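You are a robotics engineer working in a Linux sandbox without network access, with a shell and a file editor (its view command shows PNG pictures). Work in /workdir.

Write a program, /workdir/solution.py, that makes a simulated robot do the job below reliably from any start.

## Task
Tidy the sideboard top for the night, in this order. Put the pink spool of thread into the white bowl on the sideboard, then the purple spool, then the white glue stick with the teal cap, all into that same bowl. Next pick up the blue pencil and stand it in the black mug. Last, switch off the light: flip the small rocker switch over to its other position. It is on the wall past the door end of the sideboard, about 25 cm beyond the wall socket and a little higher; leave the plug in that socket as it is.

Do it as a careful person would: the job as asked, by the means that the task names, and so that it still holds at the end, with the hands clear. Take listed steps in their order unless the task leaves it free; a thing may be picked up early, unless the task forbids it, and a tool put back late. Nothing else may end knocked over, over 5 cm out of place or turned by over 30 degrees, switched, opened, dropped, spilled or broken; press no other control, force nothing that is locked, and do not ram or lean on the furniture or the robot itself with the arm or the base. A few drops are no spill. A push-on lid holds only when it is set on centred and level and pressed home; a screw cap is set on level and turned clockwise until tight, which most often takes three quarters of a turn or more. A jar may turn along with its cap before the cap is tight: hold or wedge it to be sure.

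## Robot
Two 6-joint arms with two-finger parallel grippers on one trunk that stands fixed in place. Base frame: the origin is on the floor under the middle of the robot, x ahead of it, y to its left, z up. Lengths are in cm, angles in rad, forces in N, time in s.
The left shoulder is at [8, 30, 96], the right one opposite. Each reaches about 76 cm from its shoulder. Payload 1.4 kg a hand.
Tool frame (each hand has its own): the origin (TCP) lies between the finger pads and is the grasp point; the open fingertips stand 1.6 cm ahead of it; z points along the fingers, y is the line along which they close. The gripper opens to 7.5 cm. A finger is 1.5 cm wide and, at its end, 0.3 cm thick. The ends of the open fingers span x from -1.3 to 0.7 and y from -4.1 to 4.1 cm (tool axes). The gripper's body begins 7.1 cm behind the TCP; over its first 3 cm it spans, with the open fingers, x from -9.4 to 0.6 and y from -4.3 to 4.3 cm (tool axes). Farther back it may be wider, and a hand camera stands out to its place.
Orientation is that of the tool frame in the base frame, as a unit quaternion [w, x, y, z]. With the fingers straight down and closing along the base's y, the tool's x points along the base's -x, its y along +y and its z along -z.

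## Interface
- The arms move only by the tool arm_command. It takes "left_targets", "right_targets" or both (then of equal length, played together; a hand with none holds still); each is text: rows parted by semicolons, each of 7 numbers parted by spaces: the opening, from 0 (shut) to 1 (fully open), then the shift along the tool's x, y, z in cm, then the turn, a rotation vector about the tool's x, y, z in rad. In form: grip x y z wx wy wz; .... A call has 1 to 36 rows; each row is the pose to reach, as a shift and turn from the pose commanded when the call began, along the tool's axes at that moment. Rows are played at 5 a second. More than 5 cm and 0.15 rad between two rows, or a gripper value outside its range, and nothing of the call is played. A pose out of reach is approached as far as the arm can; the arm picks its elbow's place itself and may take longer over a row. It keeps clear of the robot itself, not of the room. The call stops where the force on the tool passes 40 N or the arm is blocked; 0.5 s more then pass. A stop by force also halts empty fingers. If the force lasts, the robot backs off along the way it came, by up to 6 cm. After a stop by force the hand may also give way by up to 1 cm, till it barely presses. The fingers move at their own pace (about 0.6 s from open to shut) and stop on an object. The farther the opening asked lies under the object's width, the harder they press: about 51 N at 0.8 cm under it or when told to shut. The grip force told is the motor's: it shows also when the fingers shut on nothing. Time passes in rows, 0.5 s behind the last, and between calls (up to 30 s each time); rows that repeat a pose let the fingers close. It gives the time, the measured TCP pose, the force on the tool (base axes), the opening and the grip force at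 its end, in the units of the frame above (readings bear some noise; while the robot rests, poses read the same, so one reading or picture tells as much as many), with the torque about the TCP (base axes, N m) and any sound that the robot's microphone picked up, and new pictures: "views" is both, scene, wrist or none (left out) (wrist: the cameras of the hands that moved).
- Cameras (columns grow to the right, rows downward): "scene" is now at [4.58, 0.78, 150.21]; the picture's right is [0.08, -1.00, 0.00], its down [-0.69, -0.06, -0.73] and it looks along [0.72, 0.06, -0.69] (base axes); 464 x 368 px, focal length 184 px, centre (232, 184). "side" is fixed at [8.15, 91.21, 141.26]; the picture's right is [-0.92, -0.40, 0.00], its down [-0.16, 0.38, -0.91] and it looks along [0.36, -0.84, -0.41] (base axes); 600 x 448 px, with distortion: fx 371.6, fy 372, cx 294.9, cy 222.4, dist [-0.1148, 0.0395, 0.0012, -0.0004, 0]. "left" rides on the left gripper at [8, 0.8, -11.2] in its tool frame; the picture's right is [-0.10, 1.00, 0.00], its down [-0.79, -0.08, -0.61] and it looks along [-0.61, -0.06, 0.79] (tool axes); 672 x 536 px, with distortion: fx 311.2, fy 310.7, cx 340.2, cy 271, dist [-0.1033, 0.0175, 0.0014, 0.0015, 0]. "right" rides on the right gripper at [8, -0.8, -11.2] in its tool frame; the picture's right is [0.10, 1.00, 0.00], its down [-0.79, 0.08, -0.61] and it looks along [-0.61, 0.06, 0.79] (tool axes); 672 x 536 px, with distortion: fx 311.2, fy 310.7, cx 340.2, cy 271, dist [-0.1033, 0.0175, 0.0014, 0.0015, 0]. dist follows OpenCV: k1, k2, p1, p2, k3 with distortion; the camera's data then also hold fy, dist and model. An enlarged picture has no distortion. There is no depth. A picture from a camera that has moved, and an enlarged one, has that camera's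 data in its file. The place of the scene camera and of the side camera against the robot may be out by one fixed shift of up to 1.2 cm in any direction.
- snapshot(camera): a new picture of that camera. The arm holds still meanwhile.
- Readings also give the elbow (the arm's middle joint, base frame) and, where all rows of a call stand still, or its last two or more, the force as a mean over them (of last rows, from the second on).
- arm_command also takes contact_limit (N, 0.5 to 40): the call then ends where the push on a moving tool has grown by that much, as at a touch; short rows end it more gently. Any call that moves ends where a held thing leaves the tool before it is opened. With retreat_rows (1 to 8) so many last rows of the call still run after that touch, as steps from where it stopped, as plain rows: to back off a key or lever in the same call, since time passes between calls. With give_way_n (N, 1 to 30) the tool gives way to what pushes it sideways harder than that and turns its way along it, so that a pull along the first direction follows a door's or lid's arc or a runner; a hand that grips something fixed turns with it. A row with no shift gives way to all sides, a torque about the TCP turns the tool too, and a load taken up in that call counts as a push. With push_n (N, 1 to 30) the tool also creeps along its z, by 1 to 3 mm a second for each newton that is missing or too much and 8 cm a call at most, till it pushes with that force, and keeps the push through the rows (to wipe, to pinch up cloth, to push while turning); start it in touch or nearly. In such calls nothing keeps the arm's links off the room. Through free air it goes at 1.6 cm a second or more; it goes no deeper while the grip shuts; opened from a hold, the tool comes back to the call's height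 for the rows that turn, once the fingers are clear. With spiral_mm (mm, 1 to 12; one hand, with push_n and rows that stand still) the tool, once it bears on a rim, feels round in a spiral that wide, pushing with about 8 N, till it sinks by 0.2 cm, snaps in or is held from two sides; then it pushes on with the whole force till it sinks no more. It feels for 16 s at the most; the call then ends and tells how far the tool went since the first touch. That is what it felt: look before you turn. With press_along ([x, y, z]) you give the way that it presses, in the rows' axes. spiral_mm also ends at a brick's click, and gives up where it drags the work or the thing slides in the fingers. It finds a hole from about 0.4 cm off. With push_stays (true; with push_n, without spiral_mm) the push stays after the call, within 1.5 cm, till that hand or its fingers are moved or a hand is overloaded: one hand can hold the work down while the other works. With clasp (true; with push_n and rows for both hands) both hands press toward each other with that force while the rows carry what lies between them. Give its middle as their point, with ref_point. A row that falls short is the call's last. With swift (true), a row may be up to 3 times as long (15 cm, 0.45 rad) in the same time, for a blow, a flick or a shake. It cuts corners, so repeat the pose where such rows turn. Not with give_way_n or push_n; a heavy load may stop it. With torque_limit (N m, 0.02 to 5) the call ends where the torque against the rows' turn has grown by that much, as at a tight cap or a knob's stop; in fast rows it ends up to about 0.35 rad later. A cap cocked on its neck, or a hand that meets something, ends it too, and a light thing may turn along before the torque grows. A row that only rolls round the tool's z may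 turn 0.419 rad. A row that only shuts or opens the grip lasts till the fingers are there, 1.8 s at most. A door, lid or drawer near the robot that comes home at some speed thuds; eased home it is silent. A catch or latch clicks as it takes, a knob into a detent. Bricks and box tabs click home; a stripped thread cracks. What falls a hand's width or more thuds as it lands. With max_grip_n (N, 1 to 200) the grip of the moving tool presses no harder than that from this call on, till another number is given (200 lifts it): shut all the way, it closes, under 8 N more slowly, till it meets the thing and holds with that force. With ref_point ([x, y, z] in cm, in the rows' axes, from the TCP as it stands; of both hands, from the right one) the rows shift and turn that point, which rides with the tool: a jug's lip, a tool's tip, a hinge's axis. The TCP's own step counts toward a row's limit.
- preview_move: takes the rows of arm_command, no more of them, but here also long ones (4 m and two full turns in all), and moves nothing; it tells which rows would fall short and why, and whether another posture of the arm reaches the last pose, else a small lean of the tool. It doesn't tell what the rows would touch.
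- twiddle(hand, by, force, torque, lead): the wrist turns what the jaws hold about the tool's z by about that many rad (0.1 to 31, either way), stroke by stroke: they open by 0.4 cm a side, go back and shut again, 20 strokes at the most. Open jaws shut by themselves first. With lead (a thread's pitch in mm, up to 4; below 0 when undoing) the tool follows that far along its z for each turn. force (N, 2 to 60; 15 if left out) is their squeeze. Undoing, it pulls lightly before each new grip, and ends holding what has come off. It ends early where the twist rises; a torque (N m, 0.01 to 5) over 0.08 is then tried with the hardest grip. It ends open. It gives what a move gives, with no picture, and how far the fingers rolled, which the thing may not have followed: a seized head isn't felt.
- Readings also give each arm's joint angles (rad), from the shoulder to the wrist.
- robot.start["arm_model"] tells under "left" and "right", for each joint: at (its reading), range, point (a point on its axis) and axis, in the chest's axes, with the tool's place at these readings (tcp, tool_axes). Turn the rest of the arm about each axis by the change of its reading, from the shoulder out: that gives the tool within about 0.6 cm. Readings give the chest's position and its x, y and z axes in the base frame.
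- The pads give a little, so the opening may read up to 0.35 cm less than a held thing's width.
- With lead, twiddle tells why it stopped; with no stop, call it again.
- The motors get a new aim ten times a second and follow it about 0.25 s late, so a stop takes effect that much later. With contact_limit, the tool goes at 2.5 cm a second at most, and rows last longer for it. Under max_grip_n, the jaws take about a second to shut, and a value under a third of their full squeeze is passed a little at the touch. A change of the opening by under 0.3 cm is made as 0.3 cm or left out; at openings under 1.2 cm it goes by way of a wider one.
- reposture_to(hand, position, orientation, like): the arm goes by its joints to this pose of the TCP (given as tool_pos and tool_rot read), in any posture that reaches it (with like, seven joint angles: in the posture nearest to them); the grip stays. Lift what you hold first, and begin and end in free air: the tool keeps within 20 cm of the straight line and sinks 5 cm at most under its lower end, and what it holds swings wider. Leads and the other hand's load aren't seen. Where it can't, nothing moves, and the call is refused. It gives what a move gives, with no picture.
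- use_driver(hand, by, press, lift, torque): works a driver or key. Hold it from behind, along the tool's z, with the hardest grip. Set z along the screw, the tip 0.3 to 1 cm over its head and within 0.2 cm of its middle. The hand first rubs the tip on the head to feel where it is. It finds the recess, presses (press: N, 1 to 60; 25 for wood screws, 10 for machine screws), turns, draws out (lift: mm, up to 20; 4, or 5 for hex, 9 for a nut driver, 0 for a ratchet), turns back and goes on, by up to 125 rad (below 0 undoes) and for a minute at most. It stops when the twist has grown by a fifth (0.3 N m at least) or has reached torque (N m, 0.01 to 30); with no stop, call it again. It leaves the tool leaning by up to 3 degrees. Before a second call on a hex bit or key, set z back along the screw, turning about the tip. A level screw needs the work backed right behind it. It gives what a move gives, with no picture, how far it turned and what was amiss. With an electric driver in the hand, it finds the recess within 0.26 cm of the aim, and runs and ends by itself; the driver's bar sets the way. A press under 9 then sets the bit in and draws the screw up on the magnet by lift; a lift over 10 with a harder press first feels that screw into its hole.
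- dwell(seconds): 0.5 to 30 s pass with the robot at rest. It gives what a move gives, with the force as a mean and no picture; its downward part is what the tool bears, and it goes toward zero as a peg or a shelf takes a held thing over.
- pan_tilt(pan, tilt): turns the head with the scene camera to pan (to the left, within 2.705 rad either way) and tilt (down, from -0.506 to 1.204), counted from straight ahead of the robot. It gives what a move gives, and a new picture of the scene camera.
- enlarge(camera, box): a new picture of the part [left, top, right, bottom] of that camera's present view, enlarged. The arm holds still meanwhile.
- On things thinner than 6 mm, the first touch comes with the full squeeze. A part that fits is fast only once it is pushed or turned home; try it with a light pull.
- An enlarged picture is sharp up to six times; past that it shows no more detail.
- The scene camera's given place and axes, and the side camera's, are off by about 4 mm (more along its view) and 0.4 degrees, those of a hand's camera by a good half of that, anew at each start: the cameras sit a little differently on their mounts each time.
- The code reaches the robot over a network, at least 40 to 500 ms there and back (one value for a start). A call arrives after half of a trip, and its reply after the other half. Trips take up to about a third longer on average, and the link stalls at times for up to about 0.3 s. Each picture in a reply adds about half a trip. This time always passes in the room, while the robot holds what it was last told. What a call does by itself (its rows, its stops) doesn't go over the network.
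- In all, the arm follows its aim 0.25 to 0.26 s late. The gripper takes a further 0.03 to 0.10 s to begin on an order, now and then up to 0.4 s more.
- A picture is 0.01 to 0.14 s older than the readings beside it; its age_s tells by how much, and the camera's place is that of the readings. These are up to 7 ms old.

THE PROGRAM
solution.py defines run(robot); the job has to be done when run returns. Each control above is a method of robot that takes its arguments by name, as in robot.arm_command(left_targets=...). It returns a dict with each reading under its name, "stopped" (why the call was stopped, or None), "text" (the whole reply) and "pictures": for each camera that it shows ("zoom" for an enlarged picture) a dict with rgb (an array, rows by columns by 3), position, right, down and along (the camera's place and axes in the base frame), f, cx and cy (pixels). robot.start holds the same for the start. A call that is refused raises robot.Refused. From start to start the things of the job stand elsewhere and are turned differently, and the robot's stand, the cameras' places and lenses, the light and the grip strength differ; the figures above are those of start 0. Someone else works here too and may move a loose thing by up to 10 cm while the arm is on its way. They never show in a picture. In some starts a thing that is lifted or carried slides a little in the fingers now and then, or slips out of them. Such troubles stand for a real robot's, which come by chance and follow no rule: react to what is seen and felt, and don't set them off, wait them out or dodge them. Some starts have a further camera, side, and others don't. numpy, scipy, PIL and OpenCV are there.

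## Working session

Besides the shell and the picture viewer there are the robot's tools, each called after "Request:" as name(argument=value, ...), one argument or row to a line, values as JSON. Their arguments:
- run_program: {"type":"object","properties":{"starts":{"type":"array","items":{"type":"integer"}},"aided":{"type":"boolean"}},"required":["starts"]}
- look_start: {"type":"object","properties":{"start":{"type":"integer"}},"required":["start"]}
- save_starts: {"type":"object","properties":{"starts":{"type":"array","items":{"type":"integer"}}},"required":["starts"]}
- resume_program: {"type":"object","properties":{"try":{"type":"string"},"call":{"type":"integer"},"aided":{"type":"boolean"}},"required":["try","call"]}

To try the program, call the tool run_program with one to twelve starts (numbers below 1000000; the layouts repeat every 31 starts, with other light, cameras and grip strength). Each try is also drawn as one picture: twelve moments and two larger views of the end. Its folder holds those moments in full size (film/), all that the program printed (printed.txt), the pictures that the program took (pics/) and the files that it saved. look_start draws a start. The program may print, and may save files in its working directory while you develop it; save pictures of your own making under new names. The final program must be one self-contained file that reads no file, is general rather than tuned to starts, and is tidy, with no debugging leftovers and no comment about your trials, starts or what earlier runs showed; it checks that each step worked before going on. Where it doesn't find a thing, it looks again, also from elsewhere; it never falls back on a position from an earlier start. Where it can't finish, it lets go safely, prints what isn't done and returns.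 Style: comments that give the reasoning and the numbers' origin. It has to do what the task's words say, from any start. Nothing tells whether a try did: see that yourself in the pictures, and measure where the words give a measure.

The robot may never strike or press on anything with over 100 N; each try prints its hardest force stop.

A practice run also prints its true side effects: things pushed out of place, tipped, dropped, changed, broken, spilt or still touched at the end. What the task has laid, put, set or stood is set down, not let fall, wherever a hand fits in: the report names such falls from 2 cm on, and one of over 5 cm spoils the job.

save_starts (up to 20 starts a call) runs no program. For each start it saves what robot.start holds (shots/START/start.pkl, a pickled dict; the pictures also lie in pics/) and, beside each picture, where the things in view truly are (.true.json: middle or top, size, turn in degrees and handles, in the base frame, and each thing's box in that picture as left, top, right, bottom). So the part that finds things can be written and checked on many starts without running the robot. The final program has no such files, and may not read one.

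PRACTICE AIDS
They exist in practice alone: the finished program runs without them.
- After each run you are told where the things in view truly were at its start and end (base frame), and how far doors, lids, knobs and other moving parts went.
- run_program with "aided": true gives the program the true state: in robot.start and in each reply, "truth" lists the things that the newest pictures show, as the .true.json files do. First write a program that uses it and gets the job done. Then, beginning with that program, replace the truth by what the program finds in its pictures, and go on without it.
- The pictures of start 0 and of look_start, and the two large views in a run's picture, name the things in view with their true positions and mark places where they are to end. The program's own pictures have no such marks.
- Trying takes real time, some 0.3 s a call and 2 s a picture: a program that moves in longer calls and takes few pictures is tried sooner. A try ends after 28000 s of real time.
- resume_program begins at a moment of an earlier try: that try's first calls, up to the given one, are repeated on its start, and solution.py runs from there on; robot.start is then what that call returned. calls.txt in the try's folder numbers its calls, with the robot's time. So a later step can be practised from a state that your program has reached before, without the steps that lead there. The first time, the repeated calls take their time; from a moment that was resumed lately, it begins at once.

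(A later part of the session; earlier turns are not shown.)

View /workdir/layouts.png

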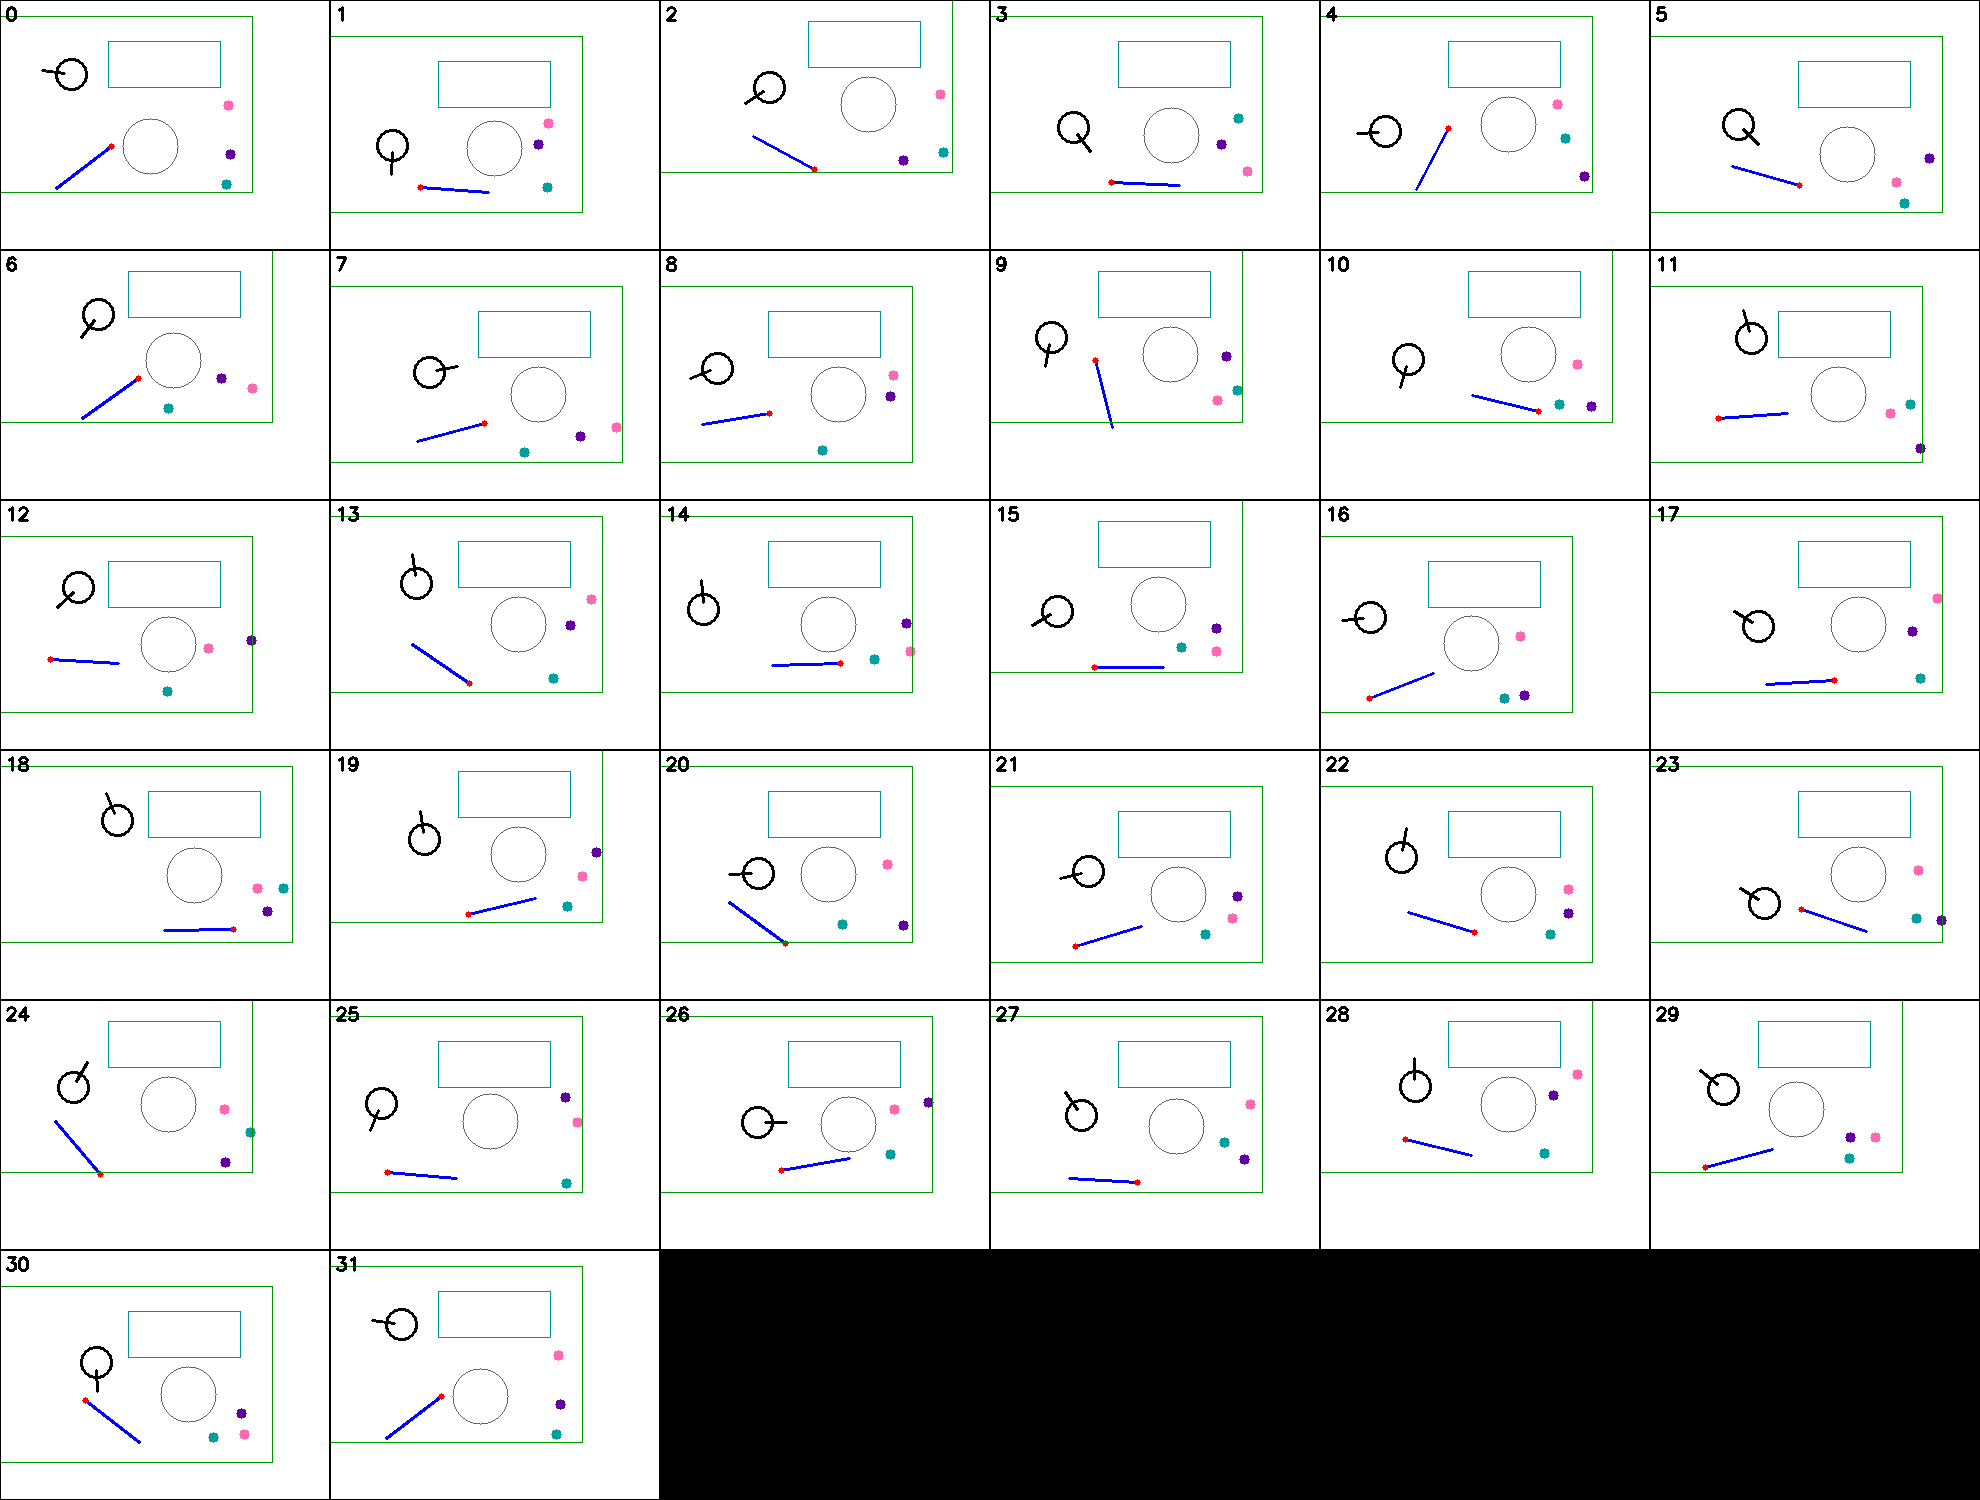

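```bash
cd /workdir; cat > mont.py <<'E'
import pickle,cv2,numpy as np
ims=[]
for s in [1,2,4,10,15,17]:
    st=pickle.load(open(f'shots/{s}/start.pkl','rb'))
    ims.append(cv2.resize(st['pictures']['scene']['rgb'][...,::-1],None,fx=1.4,fy=1.4,interpolation=cv2.INTER_CUBIC))
print([i.shape for i in ims])
cv2.imwrite('m.png',np.vstack([np.hstack(ims[:3]),np.hstack(ims[3:])]))
E
python3 mont.py
```

```text
[(515, 650, 3), (515, 650, 3), (515, 650, 3), (515, 650, 3), (515, 650, 3), (515, 650, 3)]
```

View /workdir/m.png

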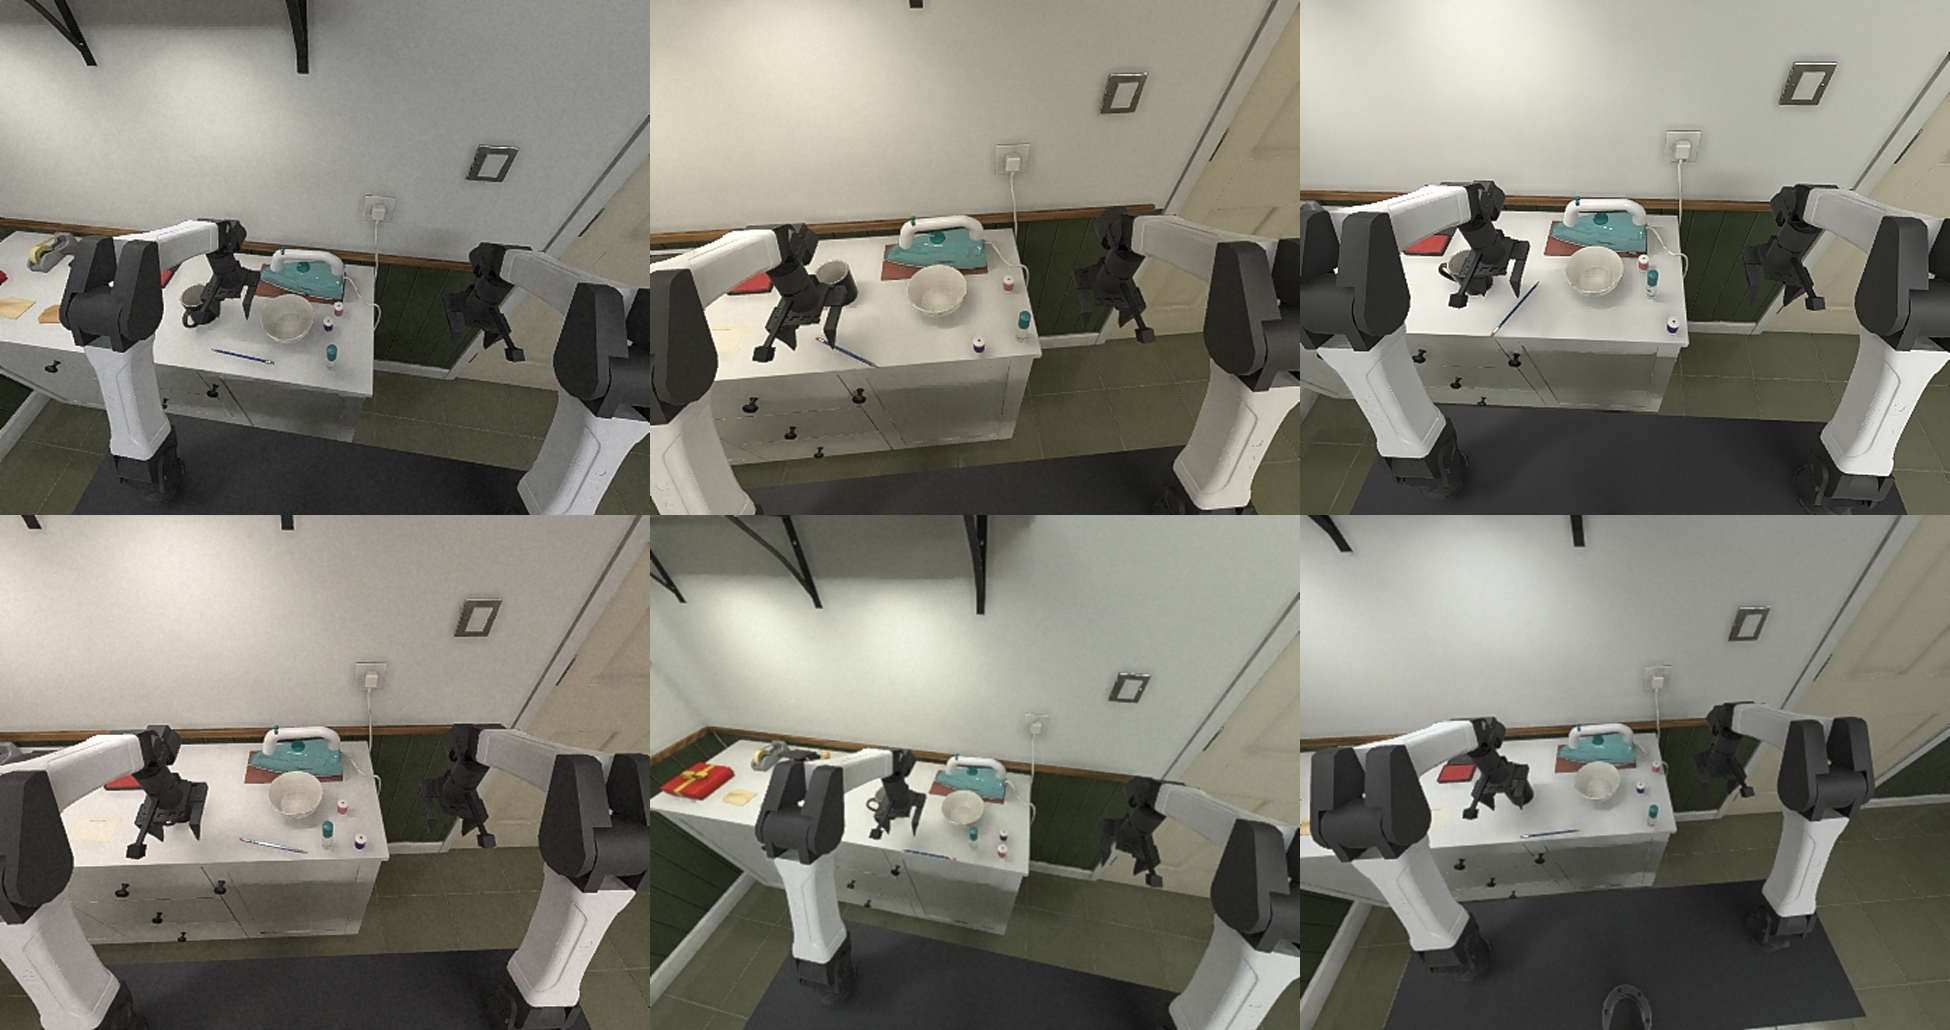

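```bash
cd /workdir; cat > solution.py <<'E'
import numpy as np, pickle, os, time
from scipy.spatial.transform import Rotation as Rot
LOG=[]
def pose(r,h):
    q=r[h+'_tool_rot']; return np.array(r[h+'_tool_pos'],float), Rot.from_quat([q[1],q[2],q[3],q[0]]).as_matrix()
def down(yaw,tilt=0):
    return Rot.from_euler('z',yaw,degrees=True).as_matrix()@Rot.from_euler('y',-tilt,degrees=True).as_matrix()@np.diag([-1.,1,-1])
def run(robot):
    print(os.getcwd(), os.path.exists('/workdir/tab.py'), dir(robot))
    last=[robot.start]
    cmd={h:pose(robot.start,h) for h in('left','right')}
    def go(h,p,R,g=1,**k):
        p0,R0=cmd[h]; p=np.array(p,float)
        d=R0.T@(p-p0); w=Rot.from_matrix(R0.T@R).as_rotvec()
        n=int(max(1,np.ceil(np.linalg.norm(d)/3),np.ceil(np.linalg.norm(w)/.12)))
        rows=';'.join(' '.join('%.4f'%v for v in [g,*(d*i/n),*(w*i/n)]) for i in list(range(1,n+1))+[n])
        r=robot.arm_command(**{h+'_targets':rows},**k); cmd[h]=(p,R); last[0]=r
        pm,Rm=pose(r,h)
        print(h,p,'err',np.round(pm-p,2),np.round(np.degrees(Rot.from_matrix(Rm@R.T).as_rotvec()),2),r[h+'_wrist_force'],r['stopped'],r['t'])
        LOG.append(r); return r
    r=go('left',[39.7,30,105],down(0)); print(r['text']); print(r.keys()); 
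    print(robot.preview_move(left_targets='1 0 0 60 0 0 0; 1 -40 0 0 0 0 0'))
    go('left',[25,55,110],down(30))
    r=robot.pan_tilt(pan=0.3,tilt=1.0); LOG.append(r); print(r['text'])
    r=robot.enlarge(camera='scene',box=[150,110,350,260]); LOG.append(r); print(r['text']); print({k:(v if k!='rgb' else v.shape) for k,v in r['pictures']['zoom'].items()})
    r=robot.enlarge(camera='scene',box=[240,140,330,230]); LOG.append(r);print({k:(v if k!='rgb' else v.shape) for k,v in r['pictures']['zoom'].items()})
    go('right',[39.7,-30,105],down(0))
    for p,y,t in [([35,0,105],0,0),([35,0,98],0,0),([35,0,98],45,0),([35,0,98],90,0),([35,0,98],-45,0),([35,0,105],0,25),([40,15,105],45,0),([40,15,98],45,20),([45,0,98],30,10),([30,-10,100],30,0)]:
        go('right',p,down(y,t),views='wrist')
    r=robot.enlarge(camera='right',box=[200,100,480,380]); LOG.append(r);print({k:(v if k!='rgb' else v.shape) for k,v in r['pictures']['zoom'].items()})
    print(r.get('truth'))
    pickle.dump(LOG,open('log.pkl','wb'))
E
```

```text
(no output)
```

Request:
run_program(
  starts=[0],
  aided=true,
)

```text
start 0: the program ran to its end; ended at 33 s after 18 calls; force stops 0; side effects: none; picture: runs/003_start0/film.png
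truly, at the start (base frame, cm): thread spool middle [53.6, -0.1, 82.1], turned 79.0 degrees; finished blue flower bowl middle [43.3, 19.5, 83.0], turned 2.0 degrees; thread spool middle [41.4, -0.7, 82.1], turned 61.0 degrees; glue stick middle [33.9, 0.4, 84.8], turned -77.0 degrees; pencil middle [38.1, 35.9, 80.4], turned -53.0 degrees; mug middle [61.7, 41.0, 84.7], turned 82.0 degrees; light switch rocker middle [73.4, -30.0, 119.3], turned to 7.0 degrees (shut -7.0, open 7.0); iron heat dial middle [63.8, 14.5, 88.5], turned to 0.0 degrees (shut 0.0, open 270.0); iron middle [63.8, 16.0, 88.2], turned -90.0 degrees; silicone iron rest middle [63.8, 16.0, 80.3], turned -90.0 degrees; iron cord middle [65.8, -7.7, 73.8]; gift card middle [42.8, 67.0, 80.2], its own corners [[39.5, 73.6, 80.0], [38.6, 60.9, 80.0], [46.1, 60.4, 80.0], [47.0, 73.1, 80.0]], 100% lying open; ink pad middle [62.8, 64.0, 80.8], turned -90.0 degrees; top sideboard drawer middle [47.2, 62.0, 63.0], slid to 0.0 (shut 0.0, open 30.8); iron plug middle [73.8, -6.0, 104.0], turned -90.0 degrees
truly, at the end (base frame, cm): thread spool middle [53.6, -0.1, 82.1], turned 79.0 degrees; finished blue flower bowl middle [43.3, 19.5, 83.0], turned 2.0 degrees; thread spool middle [41.4, -0.7, 82.1], turned 61.0 degrees; glue stick middle [33.9, 0.4, 84.8], turned -77.0 degrees; pencil middle [38.1, 35.9, 80.4], turned -53.0 degrees; mug middle [61.7, 41.0, 84.7], turned 82.0 degrees; light switch rocker middle [73.4, -30.0, 119.3], turned to 7.0 degrees (shut -7.0, open 7.0); gift card middle [42.8, 67.0, 80.2], its own corners [[39.5, 73.6, 80.0], [38.6, 60.9, 80.0], [46.1, 60.4, 80.0], [47.0, 73.1, 80.0]], 100% lying open; ink pad middle [62.8, 64.0, 80.8], turned -90.0 degrees; iron heat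 dial middle [63.8, 14.5, 88.5], turned to 0.0 degrees (shut 0.0, open 270.0); iron middle [63.8, 16.0, 88.2], turned -90.0 degrees; silicone iron rest middle [63.8, 16.0, 80.3], turned -90.0 degrees
truly, parts that move: light switch rocker turns from -7 (shut) to 7 (open) degrees: 7 at the start, 7 to 7 on the way, 7 at the end; iron heat dial turns from 0 (shut) to 270 (open) degrees: 0 at the start, 0 to 0 on the way, 0 at the end; top sideboard drawer slides from 0 (shut) to 308 (open) mm: 0 at the start, 0 to 0 on the way, 0 at the end
t [40. 15. 98.] err [  0.86 -17.53  -4.7 ] [  3.86  -9.63 -18.22] [4.5, 3.0, 0.4] None 27.4
right [45.  0. 98.] err [ -3.6  -18.2   -5.38] [  4.22 -10.44 -17.9 ] [2.3, 1.1, 0.5] None 29.6
right [ 30. -10. 100.] err [ -6.12 -13.48  -8.62] [  4.01 -10.5  -17.48] [3.0, -0.6, 0.3] None 32.0
{'position': array([ 14.38, -26.27, 100.75]), 'right': array([-0.3066,  0.9517, -0.0183]), 'down': array([0.6213, 0.2146, 0.7536]), 'along': array([ 0.7212,  0.2198, -0.6571]), 'f': 567.8, 'cx': 337.3, 'cy': 331.6, 'age_s': 0.037, 'rgb': (538, 672, 3)}
[{'name': 'thread spool', 'centre': [53.6, -0.1, 82.1], 'size': [2.8, 2.8, 4.3], 'yaw': 79.0, 'tilt': 0, 'foot_top_z': [80.0, 84.3]}, {'name': 'finished blue flower bowl', 'centre': [43.3, 19.5, 83.0], 'size': [14.4, 14.0, 6.1], 'yaw': 2.0, 'tilt': 0, 'foot_top_z': [80.0, 86.1]}, {'name': 'thread spool', 'centre': [41.4, -0.7, 82.1], 'size': [2.8, 2.8, 4.3], 'yaw': 61.0, 'tilt': 0, 'foot_top_z': [80.0, 84.3]}, {'name': 'glue stick', 'centre': [33.9, 0.4, 84.8], 'size': [2.5, 2.4, 9.7], 'yaw': -77.0, 'tilt': 0, 'foot_top_z': [80.0, 89.7]}, {'name': 'pencil', 'centre': [38.1, 35.9, 80.4], 'size': [17.2, 0.8, 0.8], 'yaw': -53.0, 'tilt': 0, 'foot_top_z': [80.0, 80.8]}, {'name': 'mug', 'centre': [61.7, 41.0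, 84.7], 'size': [11.6, 7.8, 9.5], 'yaw': 82.0, 'tilt': 0, 'foot_top_z': [80.0, 89.5], 'handles': [[62.4, 46.3, 85.5]]}, {'name': 'light switch rocker', 'centre': [73.4, -30.0, 119.3], 'handles': [[73.4, -30.0, 117.3]], 'moves': 'turns', 'axis': [0.0, -1.0, 0.0], 'pivot': [73.5, -30.0, 119.3], 'now': 7.0, 'shut_open': [-7.0, 7.0]}, {'name': 'gift card', 'centre': [42.8, 67.0, 80.2], 'corners': [[38.6, 60.9, 80.0], [46.1, 60.4, 80.0], [47.0, 73.1, 80.0], [39.5, 73.6, 80.0]], 'top_z': 80.3, 'own_corners': [[39.5, 73.6, 80.0], [38.6, 60.9, 80.0], [46.1, 60.4, 80.0], [47.0, 73.1, 80.0]], 'lies_open': 1.0}, {'name': 'ink pad', 'centre': [62.8, 64.0, 80.8], 'size': [11.0, 14.4, 1.6], 'yaw': -90.0, 'tilt': 0, 'foot_top_z': [80.0, 81.6]}, {'name': 'iron heat dial', 'centre': [63.8, 14.5, 88.5], 'handles': [[63.8, 14.5, 88.6]], 'moves': 'turns', 'axis': [0.0, 0.0, -1.0], 'pivot': [63.8, 14.5, 88.0], 'now': 0.0, 'shut_open': [0.0, 270.0]}, {'name': 'iron', 'centre': [63.8, 16.0, 88.2], 'size': [28.0, 11.5, 15.1], 'yaw': -90.0, 'tilt': 0, 'foot_top_z': [80.6, 95.7], 'handles': [[63.8, 15.0, 93.5]]}, {'name': 'silicone iron rest', 'centre': [63.8, 16.0, 80.3], 'size': [29.0, 13.5, 0.6], 'yaw': -90.0, 'tilt': 0, 'foot_top_z': [80.0, 80.6]}]
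```

```bash
cd /workdir; ls runs runs/003_start0 runs/003_start0/pics | tr '\n' ' '; cut -c1-700 runs/003_start0/printed.txt | head -90 | grep -v -E '^(left|right)_(torque|opening|finger|elbow)|^chest'; cat runs/003_start0/calls.txt | cut -c1-150
```

```text
runs: 003_start0  runs/003_start0: calls.txt film film.png log.pkl pics printed.txt solution.py  runs/003_start0/pics: 000_left.json 000_left.png 000_right.json 000_right.png 000_scene.json 000_scene.png 000_side.json 000_side.png 004_scene.json 004_scene.png 005_zoom.json 005_zoom.png 006_zoom.json 006_zoom.png 008_right.json 008_right.png 009_right.json 009_right.png 011_right.json 011_right.png 012_right.json 012_right.png 013_right.json 013_right.png 015_right.json 015_right.png 016_right.json 016_right.png 017_right.json 017_right.png 019_right.json 019_right.png 020_right.json 020_right.png 021_zoom.json 021_zoom.png /workdir/runs/003_start0 True ['Refused', '__class__', '__delattr__', '__dict__', '__dir__', '__doc__', '__eq__', '__firstlineno__', '__format__', '__ge__', '__getattr__', '__getattribute__', '__getstate__', '__gt__', '__hash__', '__init__', '__init_subclass__', '__le__', '__lt__', '__module__', '__ne__', '__new__', '__reduce__', '__reduce_ex__', '__repr__', '__setattr__', '__sizeof__', '__static_attributes__', '__str__', '__subclasshook__', '__weakref__', '_answer', '_n', 'start']
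left [ 39.7  30.  105. ] err [-0.25  0.24 -3.93] [ 0.34 -0.46  0.  ] [-3.7, 0.3, -2.6] None 1.7
t: 1.7
left_tool_pos: [39.45, 30.24, 101.07]
left_tool_rot: [0.004, 0.0, 1.0, 0.003]
left_wrist_force: [-3.7, 0.3, -2.6]
left_joint angles: [-0.005, 0.428, 0.0, 1.178, 1.527, 1.576, -0.005]
left hand out of reach, approached as far as the arm can: row 5 (row 5: joint 4 at its end (1 is at the shoulder); short by 1.3 cm and 0.0 rad)
right_tool_pos: [39.63, -29.94, 88.43]
right_tool_rot: [-0.001, -0.004, 1.0, -0.004]
right_wrist_force: [-0.5, 0.5, -0.1]
right_joint angles: [0.007, 0.468, 0.0, 1.63, 1.047, 1.58, -0.003]
left joints allow a turn about the tool's z of: [2.094, -2.094]
head pan, tilt: [0.084, 0.759]
dict_keys(['stopped', 'text', 't', 'left_tool_pos', 'left_tool_rot', 'left_wrist_force', 'left_torque', 'left_opening', 'left_finger_force', 'left_joint angles', 'left_elbow', 'left hand out of reach, approached as far as the arm can', 'right_tool_pos', 'right_tool_rot', 'right_wrist_force', 'right_torque', 'right_opening', 'right_finger_force', 'right_joint angles', 'right_elbow', "left joints allow a turn about the tool's z of", 'chest position', 'chest axes', 'head pan, tilt', 'truth', 'pictures'])
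{'stopped': None, 'text': "left hand would fall short: row 2 (row 2: the arm can't take that pose from this posture; short by 44.6 cm and 0.0 rad; no clear posture reaches the last pose from here)", 'left hand would fall short': "row 2 (row 2: the arm can't take that pose from this posture; short by 44.6 cm and 0.0 rad; no clear posture reaches the last pose from here)", 'truth': [{'name': 'thread spool', 'centre': [53.6, -0.1, 82.1], 'size': [2.8, 2.8, 4.3], 'yaw': 79.0, 'tilt': 0, 'foot_top_z': [80.0, 84.3]}, {'name': 'finished blue flower bowl', 'centre': [43.3, 19.5, 83.0], 'size': [14.4, 14.0, 6.1], 'yaw': 2.0, 'tilt': 0, 'foot_top_z': [80.0, 86.1]}, {'name': 'thread spool', 'centre': [
left [ 25.  55. 110.] err [  8.63 -14.03  -7.53] [  0.28  -0.16 -16.9 ] [5.2, 2.1, 1.9] None 3.6
t: 5.0
left_tool_pos: [33.63, 40.97, 102.47]
left_tool_rot: [0.002, -0.114, 0.993, 0.003]
left_wrist_force: [3.2, 0.6, 2.5]
left_joint angles: [-0.358, 0.279, 0.0, 1.326, 1.529, 1.574, -0.127]
right_tool_pos: [39.63, -29.94, 88.43]
right_tool_rot: [-0.001, -0.004, 1.0, -0.004]
right_wrist_force: [0.2, 1.1, 0.0]
right_joint angles: [0.007, 0.468, 0.0, 1.628, 1.047, 1.58, -0.003]
head pan, tilt: [0.3, 1.0]
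2.32 times; it has an f, cx and cy of its own
{'position': array([  2.74,   2.28, 148.17]), 'right': array([ 0.2963, -0.9551,  0.    ]), 'down': array([-0.8034, -0.2493, -0.5408]), 'along': array([ 0.5165,  0.1602, -0.8412]), 'f': 425.8, 'cx': 190.2, 'cy': 181.7, 'age_s': 0.021, 'rgb': (368, 464, 3)}
{'position': array([  2.74,   2.28, 148.17]), 'right': array([ 0.2963, -0.9551,  0.    ]), 'down': array([-0.8034, -0.2493, -0.5408]), 'along': array([ 0.5165,  0.1602, -0.8412]), 'f': 750.4, 'cx': 15.3, 'cy': 179.9, 'age_s': 0.032, 'rgb': (368, 464, 3)}
right [ 39.7 -30.  105. ] err [ 0.06  0.17 -4.  ] [-0.34 -0.46  0.46] [-3.9, 0.7, -1.7] None 7.4
right [ 35.   0. 105.] err [  1.51 -11.93  -4.54] [ 0.23 -0.46  0.34] [-5.7, -3.2, -2.7] None 9.5
right [35.  0. 98.] err [  1.83 -11.61  -4.26] [ 0.23 -0.46  0.23] [2.0, 0.6, 0.9] None 11.1
right [35.  0. 98.] err [  1.67 -11.96  -4.45] [ 0.16 -0.68 -0.48] [0.0, -0.8, 0.5] None 13.5
right [35.  0. 98.] err [  1.67 -11.87  -4.84] [-0.41  0.08 -0.65] [4.0, 2.5, -0.4] None 15.9
right [35.  0. 98.] err [  1.6  -11.77  -4.82] [-0.26 -0.02  0.69] [3.9, 2.7, 0.3] None 21.0
right [ 35.   0. 105.] err [  1.53 -11.86  -4.75] [-0.04  0.18 -0.36] [3.5, 1.2, -0.3] None 23.7
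right [ 40.  15. 105.] err [ -0.43 -18.09  -4.27] [  4.63 -10.56 -18.32] [2.7, 0.8, 1.5] None 25.8
right [40. 15. 98.] err [  0.86 -17.53  -4.7 ] [  3.86  -9.63 -18.22] [4.5, 3.0, 0.4] None 27.4
right [45.  0. 98.] err [ -3.6  -18.2   -5.38] [  4.22 -10.44 -17.9 ] [2.3, 1.1, 0.5] None 29.6
right [ 30. -10. 100.] err [ -6.12 -13.48  -8.62] [  4.01 -10.5  -17.48] [3.0, -0.6, 0.3] None 32.0
{'position': array([ 14.38, -26.27, 100.75]), 'right': array([-0.3066,  0.9517, -0.0183]), 'down': array([0.6213, 0.2146, 0.7536]), 'along': array([ 0.7212,  0.2198, -0.6571]), 'f': 567.8, 'cx': 337.3, 'cy': 331.6, 'age_s': 0.037, 'rgb': (538, 672, 3)}
[{'name': 'thread spool', 'centre': [53.6, -0.1, 82.1], 'size': [2.8, 2.8, 4.3], 'yaw': 79.0, 'tilt': 0, 'foot_top_z': [80.0, 84.3]}, {'name': 'finished blue flower bowl', 'centre': [43.3, 19.5, 83.0], 'size': [14.4, 14.0, 6.1], 'yaw': 2.0, 'tilt': 0, 'foot_top_z': [80.0, 86.1]}, {'name': 'thread spool', 'centre': [41.4, -0.7, 82.1], 'size': [2.8, 2.8, 4.3], 'yaw': 61.0, 'tilt': 0, 'foot_top_z': [80.0, 84.3]}, {'name': 'glue stick', 'centre': [33.9, 0.4, 84.8], 'size': [2.5, 2.4, 9.7], 'yaw': -77.0, 'tilt': 0, 'foot_top_z': [80.0, 89.7]}, {'name': 'pencil', 'centre': [38.1, 35.9, 80.4], 'size': [17.2, 0.8, 0.8], 'yaw': -53.0, 'tilt': 0, 'foot_top_z': [80.0, 80.8]}, {'name': 'mug', 'centre': 
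1 1.7 s arm_command
2 1.9 s preview_move
3 3.6 s arm_command
4 5.0 s pan_tilt
5 5.2 s enlarge
6 5.6 s enlarge
7 7.4 s arm_command
8 9.5 s arm_command
9 11.1 s arm_command
10 13.5 s arm_command
11 15.9 s arm_command
12 21.0 s arm_command
13 23.7 s arm_command
14 25.8 s arm_command
15 27.4 s arm_command
16 29.6 s arm_command
17 32.0 s arm_command
18 32.3 s enlarge
```

```bash
cd /workdir; cat > mont.py <<'E'
import sys,cv2,numpy as np
# usage: mont.py cols scale files...
cols=int(sys.argv[1]);sc=float(sys.argv[2]);fs=sys.argv[3:]
ims=[cv2.imread(f) for f in fs]
H=max(i.shape[0] for i in ims);W=max(i.shape[1] for i in ims)
out=[]
for f,i in zip(fs,ims):
    o=np.zeros((H,W,3),np.uint8);o[:i.shape[0],:i.shape[1]]=i
    o=cv2.resize(o,None,fx=sc,fy=sc,interpolation=cv2.INTER_AREA if sc<1 else cv2.INTER_CUBIC)
    cv2.putText(o,f.split('/')[-1][:-4],(3,14),0,.5,(0,255,255),1);out.append(o)
while len(out)%cols: out.append(out[0]*0)
cv2.imwrite('m.png',np.vstack([np.hstack(out[i:i+cols]) for i in range(0,len(out),cols)]))
E
cd runs/003_start0/pics; python3 /workdir/mont.py 3 0.9 004_scene.png 005_zoom.png 006_zoom.png 015_right.png 017_right.png 021_zoom.png; mv m.png /workdir
```

```text
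(no output)
```

View /workdir/m.png

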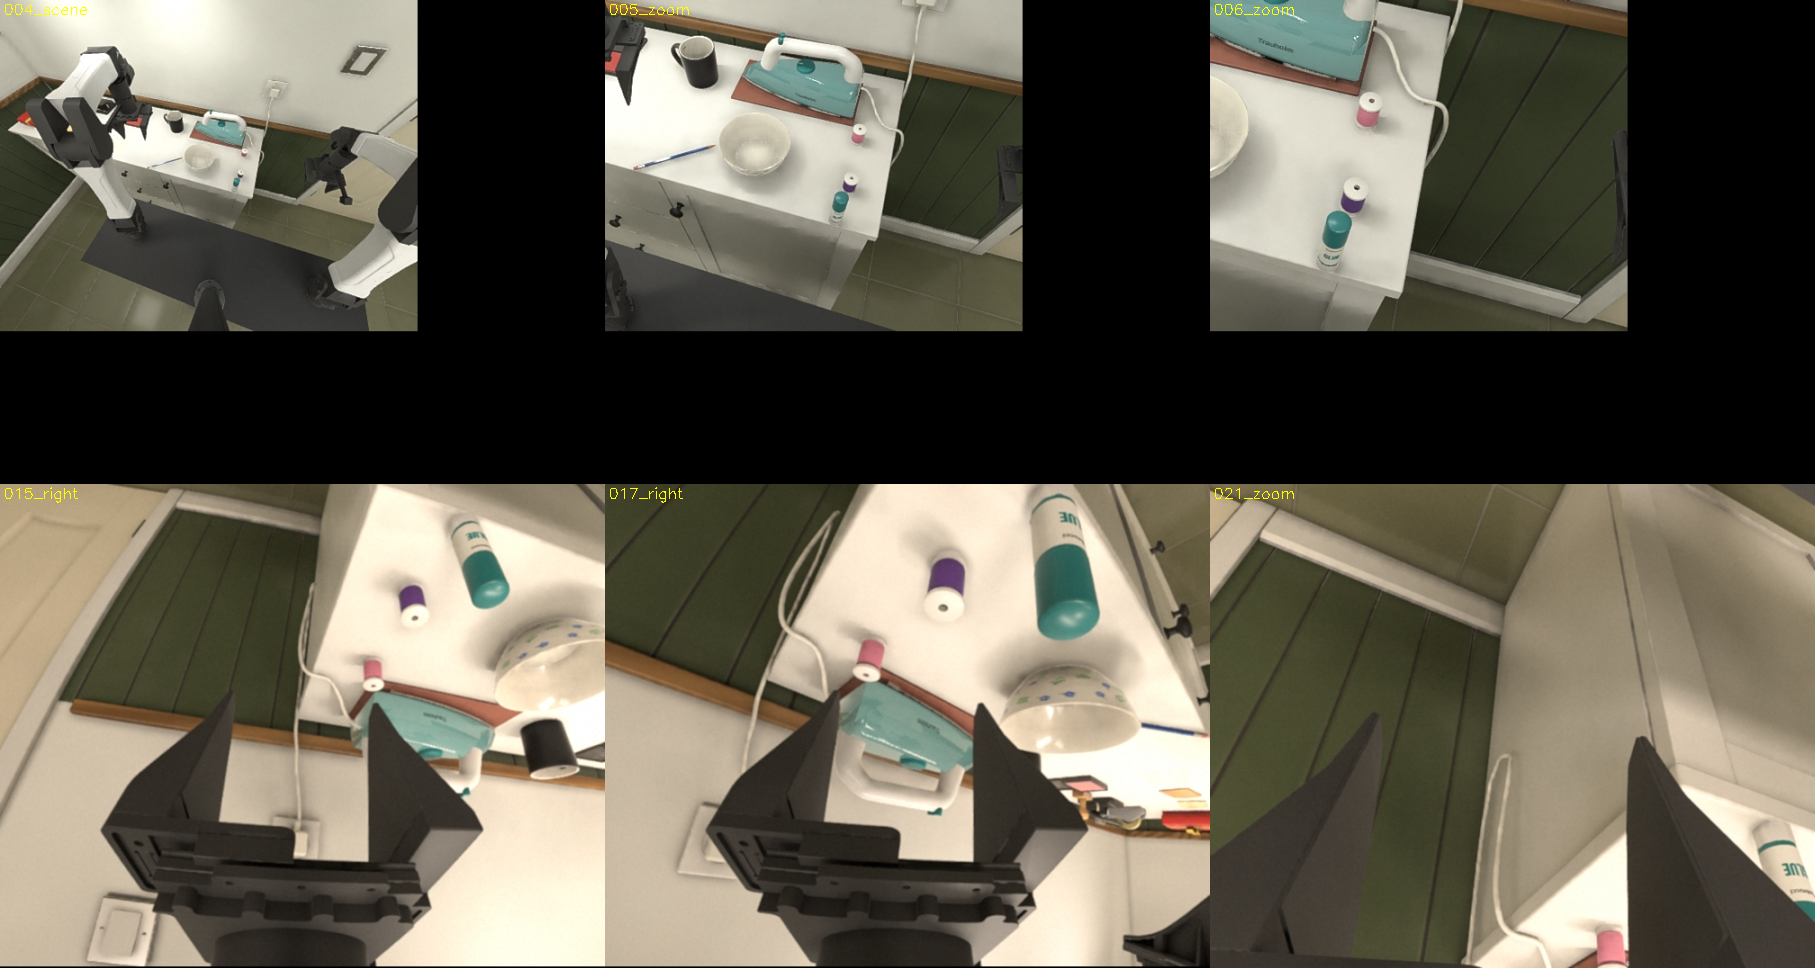

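```bash
cd /workdir; mkdir -p dev; cat > dev/kin.py <<'E'
import numpy as np, pickle, cv2
from scipy.spatial.transform import Rotation as Rot
def rot(v): return Rot.from_rotvec(v).as_matrix()
def rotvec(R): return Rot.from_matrix(R).as_rotvec()
def pose(r,h):
    q=r[h+'_tool_rot']; return np.array(r[h+'_tool_pos'],float), Rot.from_quat([q[1],q[2],q[3],q[0]]).as_matrix()
def down(yaw,tilt=0,roll=0):
    return Rot.from_euler('ZYX',[yaw,-tilt,roll],degrees=True).as_matrix()@np.diag([-1.,1,-1])
J=[0,1,3,4,5,6]
class Kin:
    def __init__(s,start,h):
        m=start['arm_model'][h]; c=np.array(start['chest position'])
        s.at=np.array(m['at'])[J]; s.range=np.array(m['range'])[J]
        s.pt=np.array(m['point'])[J]+c; s.ax=np.array(m['axis'])[J]; s.ax/=np.linalg.norm(s.ax,axis=1)[:,None]
        s.p0=np.array(m['tcp'])+c; s.R0=Rot.from_matrix(np.array(m['tool_axes']).T).as_matrix()
    def fk(s,q,full=False):
        R=np.eye(3);t=np.zeros(3);P=[];A=[]
        Rs=rot(s.ax*(q-s.at)[:,None])
        for i in range(6):
            P.append(R@s.pt[i]+t);A.append(R@s.ax[i])
            t=t+R@(s.pt[i]-Rs[i]@s.pt[i]);R=R@Rs[i]
        if full: return R@s.p0+t,R@s.R0,np.array(P),np.array(A)
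        return R@s.p0+t,R@s.R0
    def ik(s,p,R,q):
        q=np.array(q,float)
        for it in range(40):
            pc,Rc,P,A=s.fk(q,True)
            e=np.r_[p-pc,20*rotvec(R@Rc.T)]
            if np.linalg.norm(e)<.01: return q
            Jm=np.c_[np.cross(A,pc-P),20*A].T
            d=np.linalg.solve(Jm.T@Jm+.5*np.eye(6),Jm.T@e)
            q=np.clip(q+d/max(1,np.abs(d).max()/.5),s.range[:,0]+.03,s.range[:,1]-.03)
        return None
class Dev:
    def __init__(s,robot):
        s.r=robot;s.last=robot.start;s.log=[robot.start]
        s.k={h:Kin(robot.start,h) for h in('left','right')}
        s.cmd={h:pose(robot.start,h) for h in s.k}; s.g={h:1 for h in s.k}
    def q(s,h): return np.array(s.last[h+'_joint angles'])[J]
    def do(s,name,**k):
        r=getattr(s.r,name)(**k)
        if 'left_tool_pos' in r: s.last=r
        s.log.append(r);return r
    def go(s,h,p,R,g=None,step=3,quiet=False,**kw):
        K=s.k[h];p=np.array(p,float);p0,R0=s.cmd[h]
        if g is not None:s.g[h]=g
        q0=K.ik(p0,R0,s.q(h)); q0=s.q(h) if q0 is None else q0
        q1=K.ik(p,R,q0)
        if q1 is None: q1=K.ik(p,R,K.at)
        if q1 is None: print('no ik',h,p);return None
        n=1
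        while True:
            P=[(p0,R0)]+[K.fk(q0+(q1-q0)*i/n) for i in range(1,n+1)]
            if all(np.linalg.norm(a[0]-b[0])<step and np.linalg.norm(rotvec(a[1].T@b[1]))<.13 for a,b in zip(P,P[1:])) or n==35:break
            n+=1
        rows=';'.join(' '.join('%.4f'%v for v in [s.g[h],*(R0.T@(a-p0)),*rotvec(R0.T@b)]) for a,b in P[1:]+P[-1:])
        r=s.do('arm_command',**{h+'_targets':rows},**kw); s.cmd[h]=(p,R)
        pm,Rm=pose(r,h)
        bad=r['stopped'] or 'out of reach' in r['text']
        if bad: s.cmd[h]=(pm,Rm); print([l for l in r['text'].split('\n') if 'reach' in l or 'stop' in l])
        if not quiet: print(h,p,'err',np.round(pm-p,2),np.round(np.degrees(rotvec(Rm@R.T)),2),r[h+'_wrist_force'],r['stopped'],r['t'])
        r['cmd']=(p,R)
        return r
    def zoom(s,cam,pic,P,half):
        d=np.array(P)-pic['position'];z=d@pic['along'];u=pic['cx']+pic['f']*(d@pic['right'])/z;v=pic['cy']+pic['f']*(d@pic['down'])/z;w=half*pic['f']/z
        H,W=pic['rgb'].shape[:2]
        return s.do('enlarge',camera=cam,box=[int(max(0,u-w*1.26)),int(max(0,v-w)),int(min(W,u+w*1.26)),int(min(H,v+w))])
    def save(s): pickle.dump(s.log,open('log.pkl','wb'))
E
cat > solution.py <<'E'
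import sys; sys.path.insert(0,'/workdir/dev')
from kin import *
def run(robot):
    D=Dev(robot)
    D.go('left',[39.7,30,99],down(0),views='none')
    D.go('left',[25,55,105],down(40,20),views='none')
    D.go('right',[39.7,-30,99],down(0),views='none')
    pic=D.do('pan_tilt',pan=-0.3,tilt=0.6)['pictures']['scene']
    C=pic['position']
    for g in (1,0.5):
      for tgt,zdir,which in [([48,0,118],[.5,.86,0],'x'),([48,0,118],[.5,.86,0],'y'),([48,0,118],[.5,.86,0],'-y')]:
        P=np.array(tgt,float);v=(P-C)/np.linalg.norm(P-C)
        z=np.array(zdir);z=z-v*(z@v);z/=np.linalg.norm(z)
        if which=='x': x=v;y=np.cross(z,x)
        elif which=='y': y=v;x=np.cross(y,z)
        else: y=-v;x=np.cross(y,z)
        R=np.c_[x,y,z]
        r=D.go('right',P+z*6,R,g=g,views='wrist')
        if r: D.zoom('scene',pic,P,14)
    D.go('right',[35,-10,105],down(20,25),g=1,views='none')
    for p,y,t,ro in [([35,0,99],0,10,0),([35,0,99],45,10,0),([35,0,99],90,10,0),([35,0,99],-35,10,0),([35,0,105],0,25,0),([40,15,105],45,25,0),([40,15,98],45,20,0),([45,0,98],30,10,0),([30,-10,100],30,10,0),([45,5,98],30,10,20),([45,5,98],30,10,-20),([50,5,102],0,40,0),([35,0,99],0,10,0),([45,-10,90],60,10,0),([45,-10,86],60,20,0),([60,-30,117],0,80,0),([68,-30,117],0,85,0)]:
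        D.go('right',p,down(y,t,ro),views='wrist')
    D.save()
E
```

```text
(no output)
```

Request:
run_program(
  starts=[0],
)

```text
start 0: the program ran to its end; ended at 55 s after 23 calls; force stops 0; side effects: none; picture: runs/004_start0/film.png
truly, at the start (base frame, cm): thread spool middle [53.6, -0.1, 82.1], turned 79.0 degrees; finished blue flower bowl middle [43.3, 19.5, 83.0], turned 2.0 degrees; thread spool middle [41.4, -0.7, 82.1], turned 61.0 degrees; glue stick middle [33.9, 0.4, 84.8], turned -77.0 degrees; pencil middle [38.1, 35.9, 80.4], turned -53.0 degrees; mug middle [61.7, 41.0, 84.7], turned 82.0 degrees; light switch rocker middle [73.4, -30.0, 119.3], turned to 7.0 degrees (shut -7.0, open 7.0); iron heat dial middle [63.8, 14.5, 88.5], turned to 0.0 degrees (shut 0.0, open 270.0); iron middle [63.8, 16.0, 88.2], turned -90.0 degrees; silicone iron rest middle [63.8, 16.0, 80.3], turned -90.0 degrees; iron cord middle [65.8, -7.7, 73.8]; gift card middle [42.8, 67.0, 80.2], its own corners [[39.5, 73.6, 80.0], [38.6, 60.9, 80.0], [46.1, 60.4, 80.0], [47.0, 73.1, 80.0]], 100% lying open; ink pad middle [62.8, 64.0, 80.8], turned -90.0 degrees; top sideboard drawer middle [47.2, 62.0, 63.0], slid to 0.0 (shut 0.0, open 30.8); iron plug middle [73.8, -6.0, 104.0], turned -90.0 degrees
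truly, at the end (base frame, cm): thread spool middle [53.6, -0.1, 82.1], turned 79.0 degrees; finished blue flower bowl middle [43.3, 19.5, 83.0], turned 2.0 degrees; thread spool middle [41.4, -0.7, 82.1], turned 61.0 degrees; glue stick middle [33.9, 0.4, 84.8], turned -77.0 degrees; pencil middle [38.1, 35.9, 80.4], turned -53.0 degrees; mug middle [61.7, 41.0, 84.7], turned 82.0 degrees; light switch rocker middle [73.4, -30.0, 119.3], turned to 7.0 degrees (shut -7.0, open 7.0); iron plug middle [73.8, -6.0, 104.0], turned -90.0 degrees; gift card middle [42.8, 67.0, 80.2], its own corners [[39.5, 73.6, 80.0], [38.6, 60.9, 80.0], [46.1, 60.4, 80.0], [47.0, 73.1, 80.0]], 100% lying open; ink pad middle [62.8, 64.0, 80.8], turned -90.0 degrees
truly, parts that move: light switch rocker turns from -7 (shut) to 7 (open) degrees: 7 at the start, 7 to 7 on the way, 7 at the end; iron heat dial turns from 0 (shut) to 270 (open) degrees: 0 at the start, 0 to 0 on the way, 0 at the end; top sideboard drawer slides from 0 (shut) to 308 (open) mm: 0 at the start, 0 to 0 on the way, 0 at the end
left [39.7 30.  99. ] err [-0.2   0.28 -0.53] [0.   0.8  0.23] [-1.4, -0.2, -3.7] None 1.7
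left [ 25.  55. 105.] err [-0.06  0.18 -0.11] [-0.43  0.6   0.22] [3.3, 3.5, 2.3] None 4.8
right [ 39.7 -30.   99. ] err [ 0.03  0.28 -0.46] [-0.11  0.8   0.34] [-4.4, -0.2, -3.5] None 6.5
right [ 49.03919046   5.62315688 119.81664247] err [ 0.49  0.01 -0.43] [-0.03  0.98 -0.37] [3.7, 0.6, -2.1] None 13.5
no ik right [ 49.03919046   5.62315688 119.81664247]
right [ 49.03919046   5.62315688 119.81664247] err [-0.32  0.08  0.32] [ 0.03 -0.64 -0.1 ] [-5.5, -2.3, -1.3] None 17.4
right [ 49.03919046   5.62315688 119.81664247] err [ 0.34  0.1  -0.56] [-0.33  0.76  0.31] [5.4, 3.0, 0.2] None 21.3
no ik right [ 49.03919046   5.62315688 119.81664247]
right [ 49.03919046   5.62315688 119.81664247] err [-0.3  -0.01  0.21] [ 0.02 -0.37 -0.17] [0.3, 0.2, 0.1] None 25.3
right [ 35. -10. 105.] err [ 0.27  0.06 -0.31] [ 0.51 -0.36 -0.2 ] [2.3, 1.7, 1.2] None 30.4
right [35.  0. 99.] err [-0.37 -0.32  0.28] [ 0.09 -0.44  0.24] [-3.5, -4.6, -3.6] None 32.3
right [35.  0. 99.] err [-0.04 -0.21  0.12] [-0.18 -0.49 -0.46] [0.2, -1.5, 0.3] None 34.8
right [35.  0. 99.] err [ 0.19 -0.05  0.19] [ 0.23 -0.43 -0.69] [-0.8, -0.8, -0.7] None 37.2
no ik right [35.  0. 99.]
right [ 35.   0. 105.] err [ 0.15  0.05 -0.44] [-0.41  0.4   0.26] [3.3, 4.3, 2.3] None 40.8
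no ik right [ 40.  15. 105.]
no ik right [40. 15. 98.]
no ik right [45.  0. 98.]
right [ 30. -10. 100.] err [ 0.15 -0.08 -0.12] [-0.82  0.16 -0.06] [2.6, 3.1, 3.2] None 42.9
no ik right [45.  5. 98.]
no ik right [45.  5. 98.]
no ik right [ 50.   5. 102.]
right [35.  0. 99.] err [0.05 0.03 0.37] [ 0.56 -0.21  0.16] [-0.6, -1.8, -0.5] None 45.0
right [ 45. -10.  90.] err [-0.05 -0.01  0.54] [ 0.11 -0.53 -0.16] [-3.9, -1.9, 0.2] None 47.8
right [ 45. -10.  86.] err [-0.02  0.14 -0.35] [-0.74  0.43 -0.11] [6.3, 3.7, 0.5] None 49.2
right [ 60. -30. 117.] err [ 0.07  0.32 -1.21] [-0.43  1.45  0.69] [0.4, 0.4, -2.1] None 53.5
right [ 68. -30. 117.] err [-0.25  0.38 -0.32] [-0.14  0.59  0.49] [-5.5, 0.5, -2.1] None 55.1
```

```bash
cd /workdir/runs/004_start0/pics; ls *.png | tr '\n' ' '; python3 /workdir/mont.py 2 1.5 *zoom.png; mv m.png /workdir
```

```text
000_left.png 000_right.png 000_scene.png 000_side.png 005_scene.png 006_right.png 008_zoom.png 009_right.png 010_zoom.png 011_right.png 013_zoom.png 014_right.png 015_zoom.png 018_right.png 019_right.png 020_right.png 022_right.png 023_right.png 025_right.png 026_right.png 027_right.png 029_right.png 030_right.png 
```

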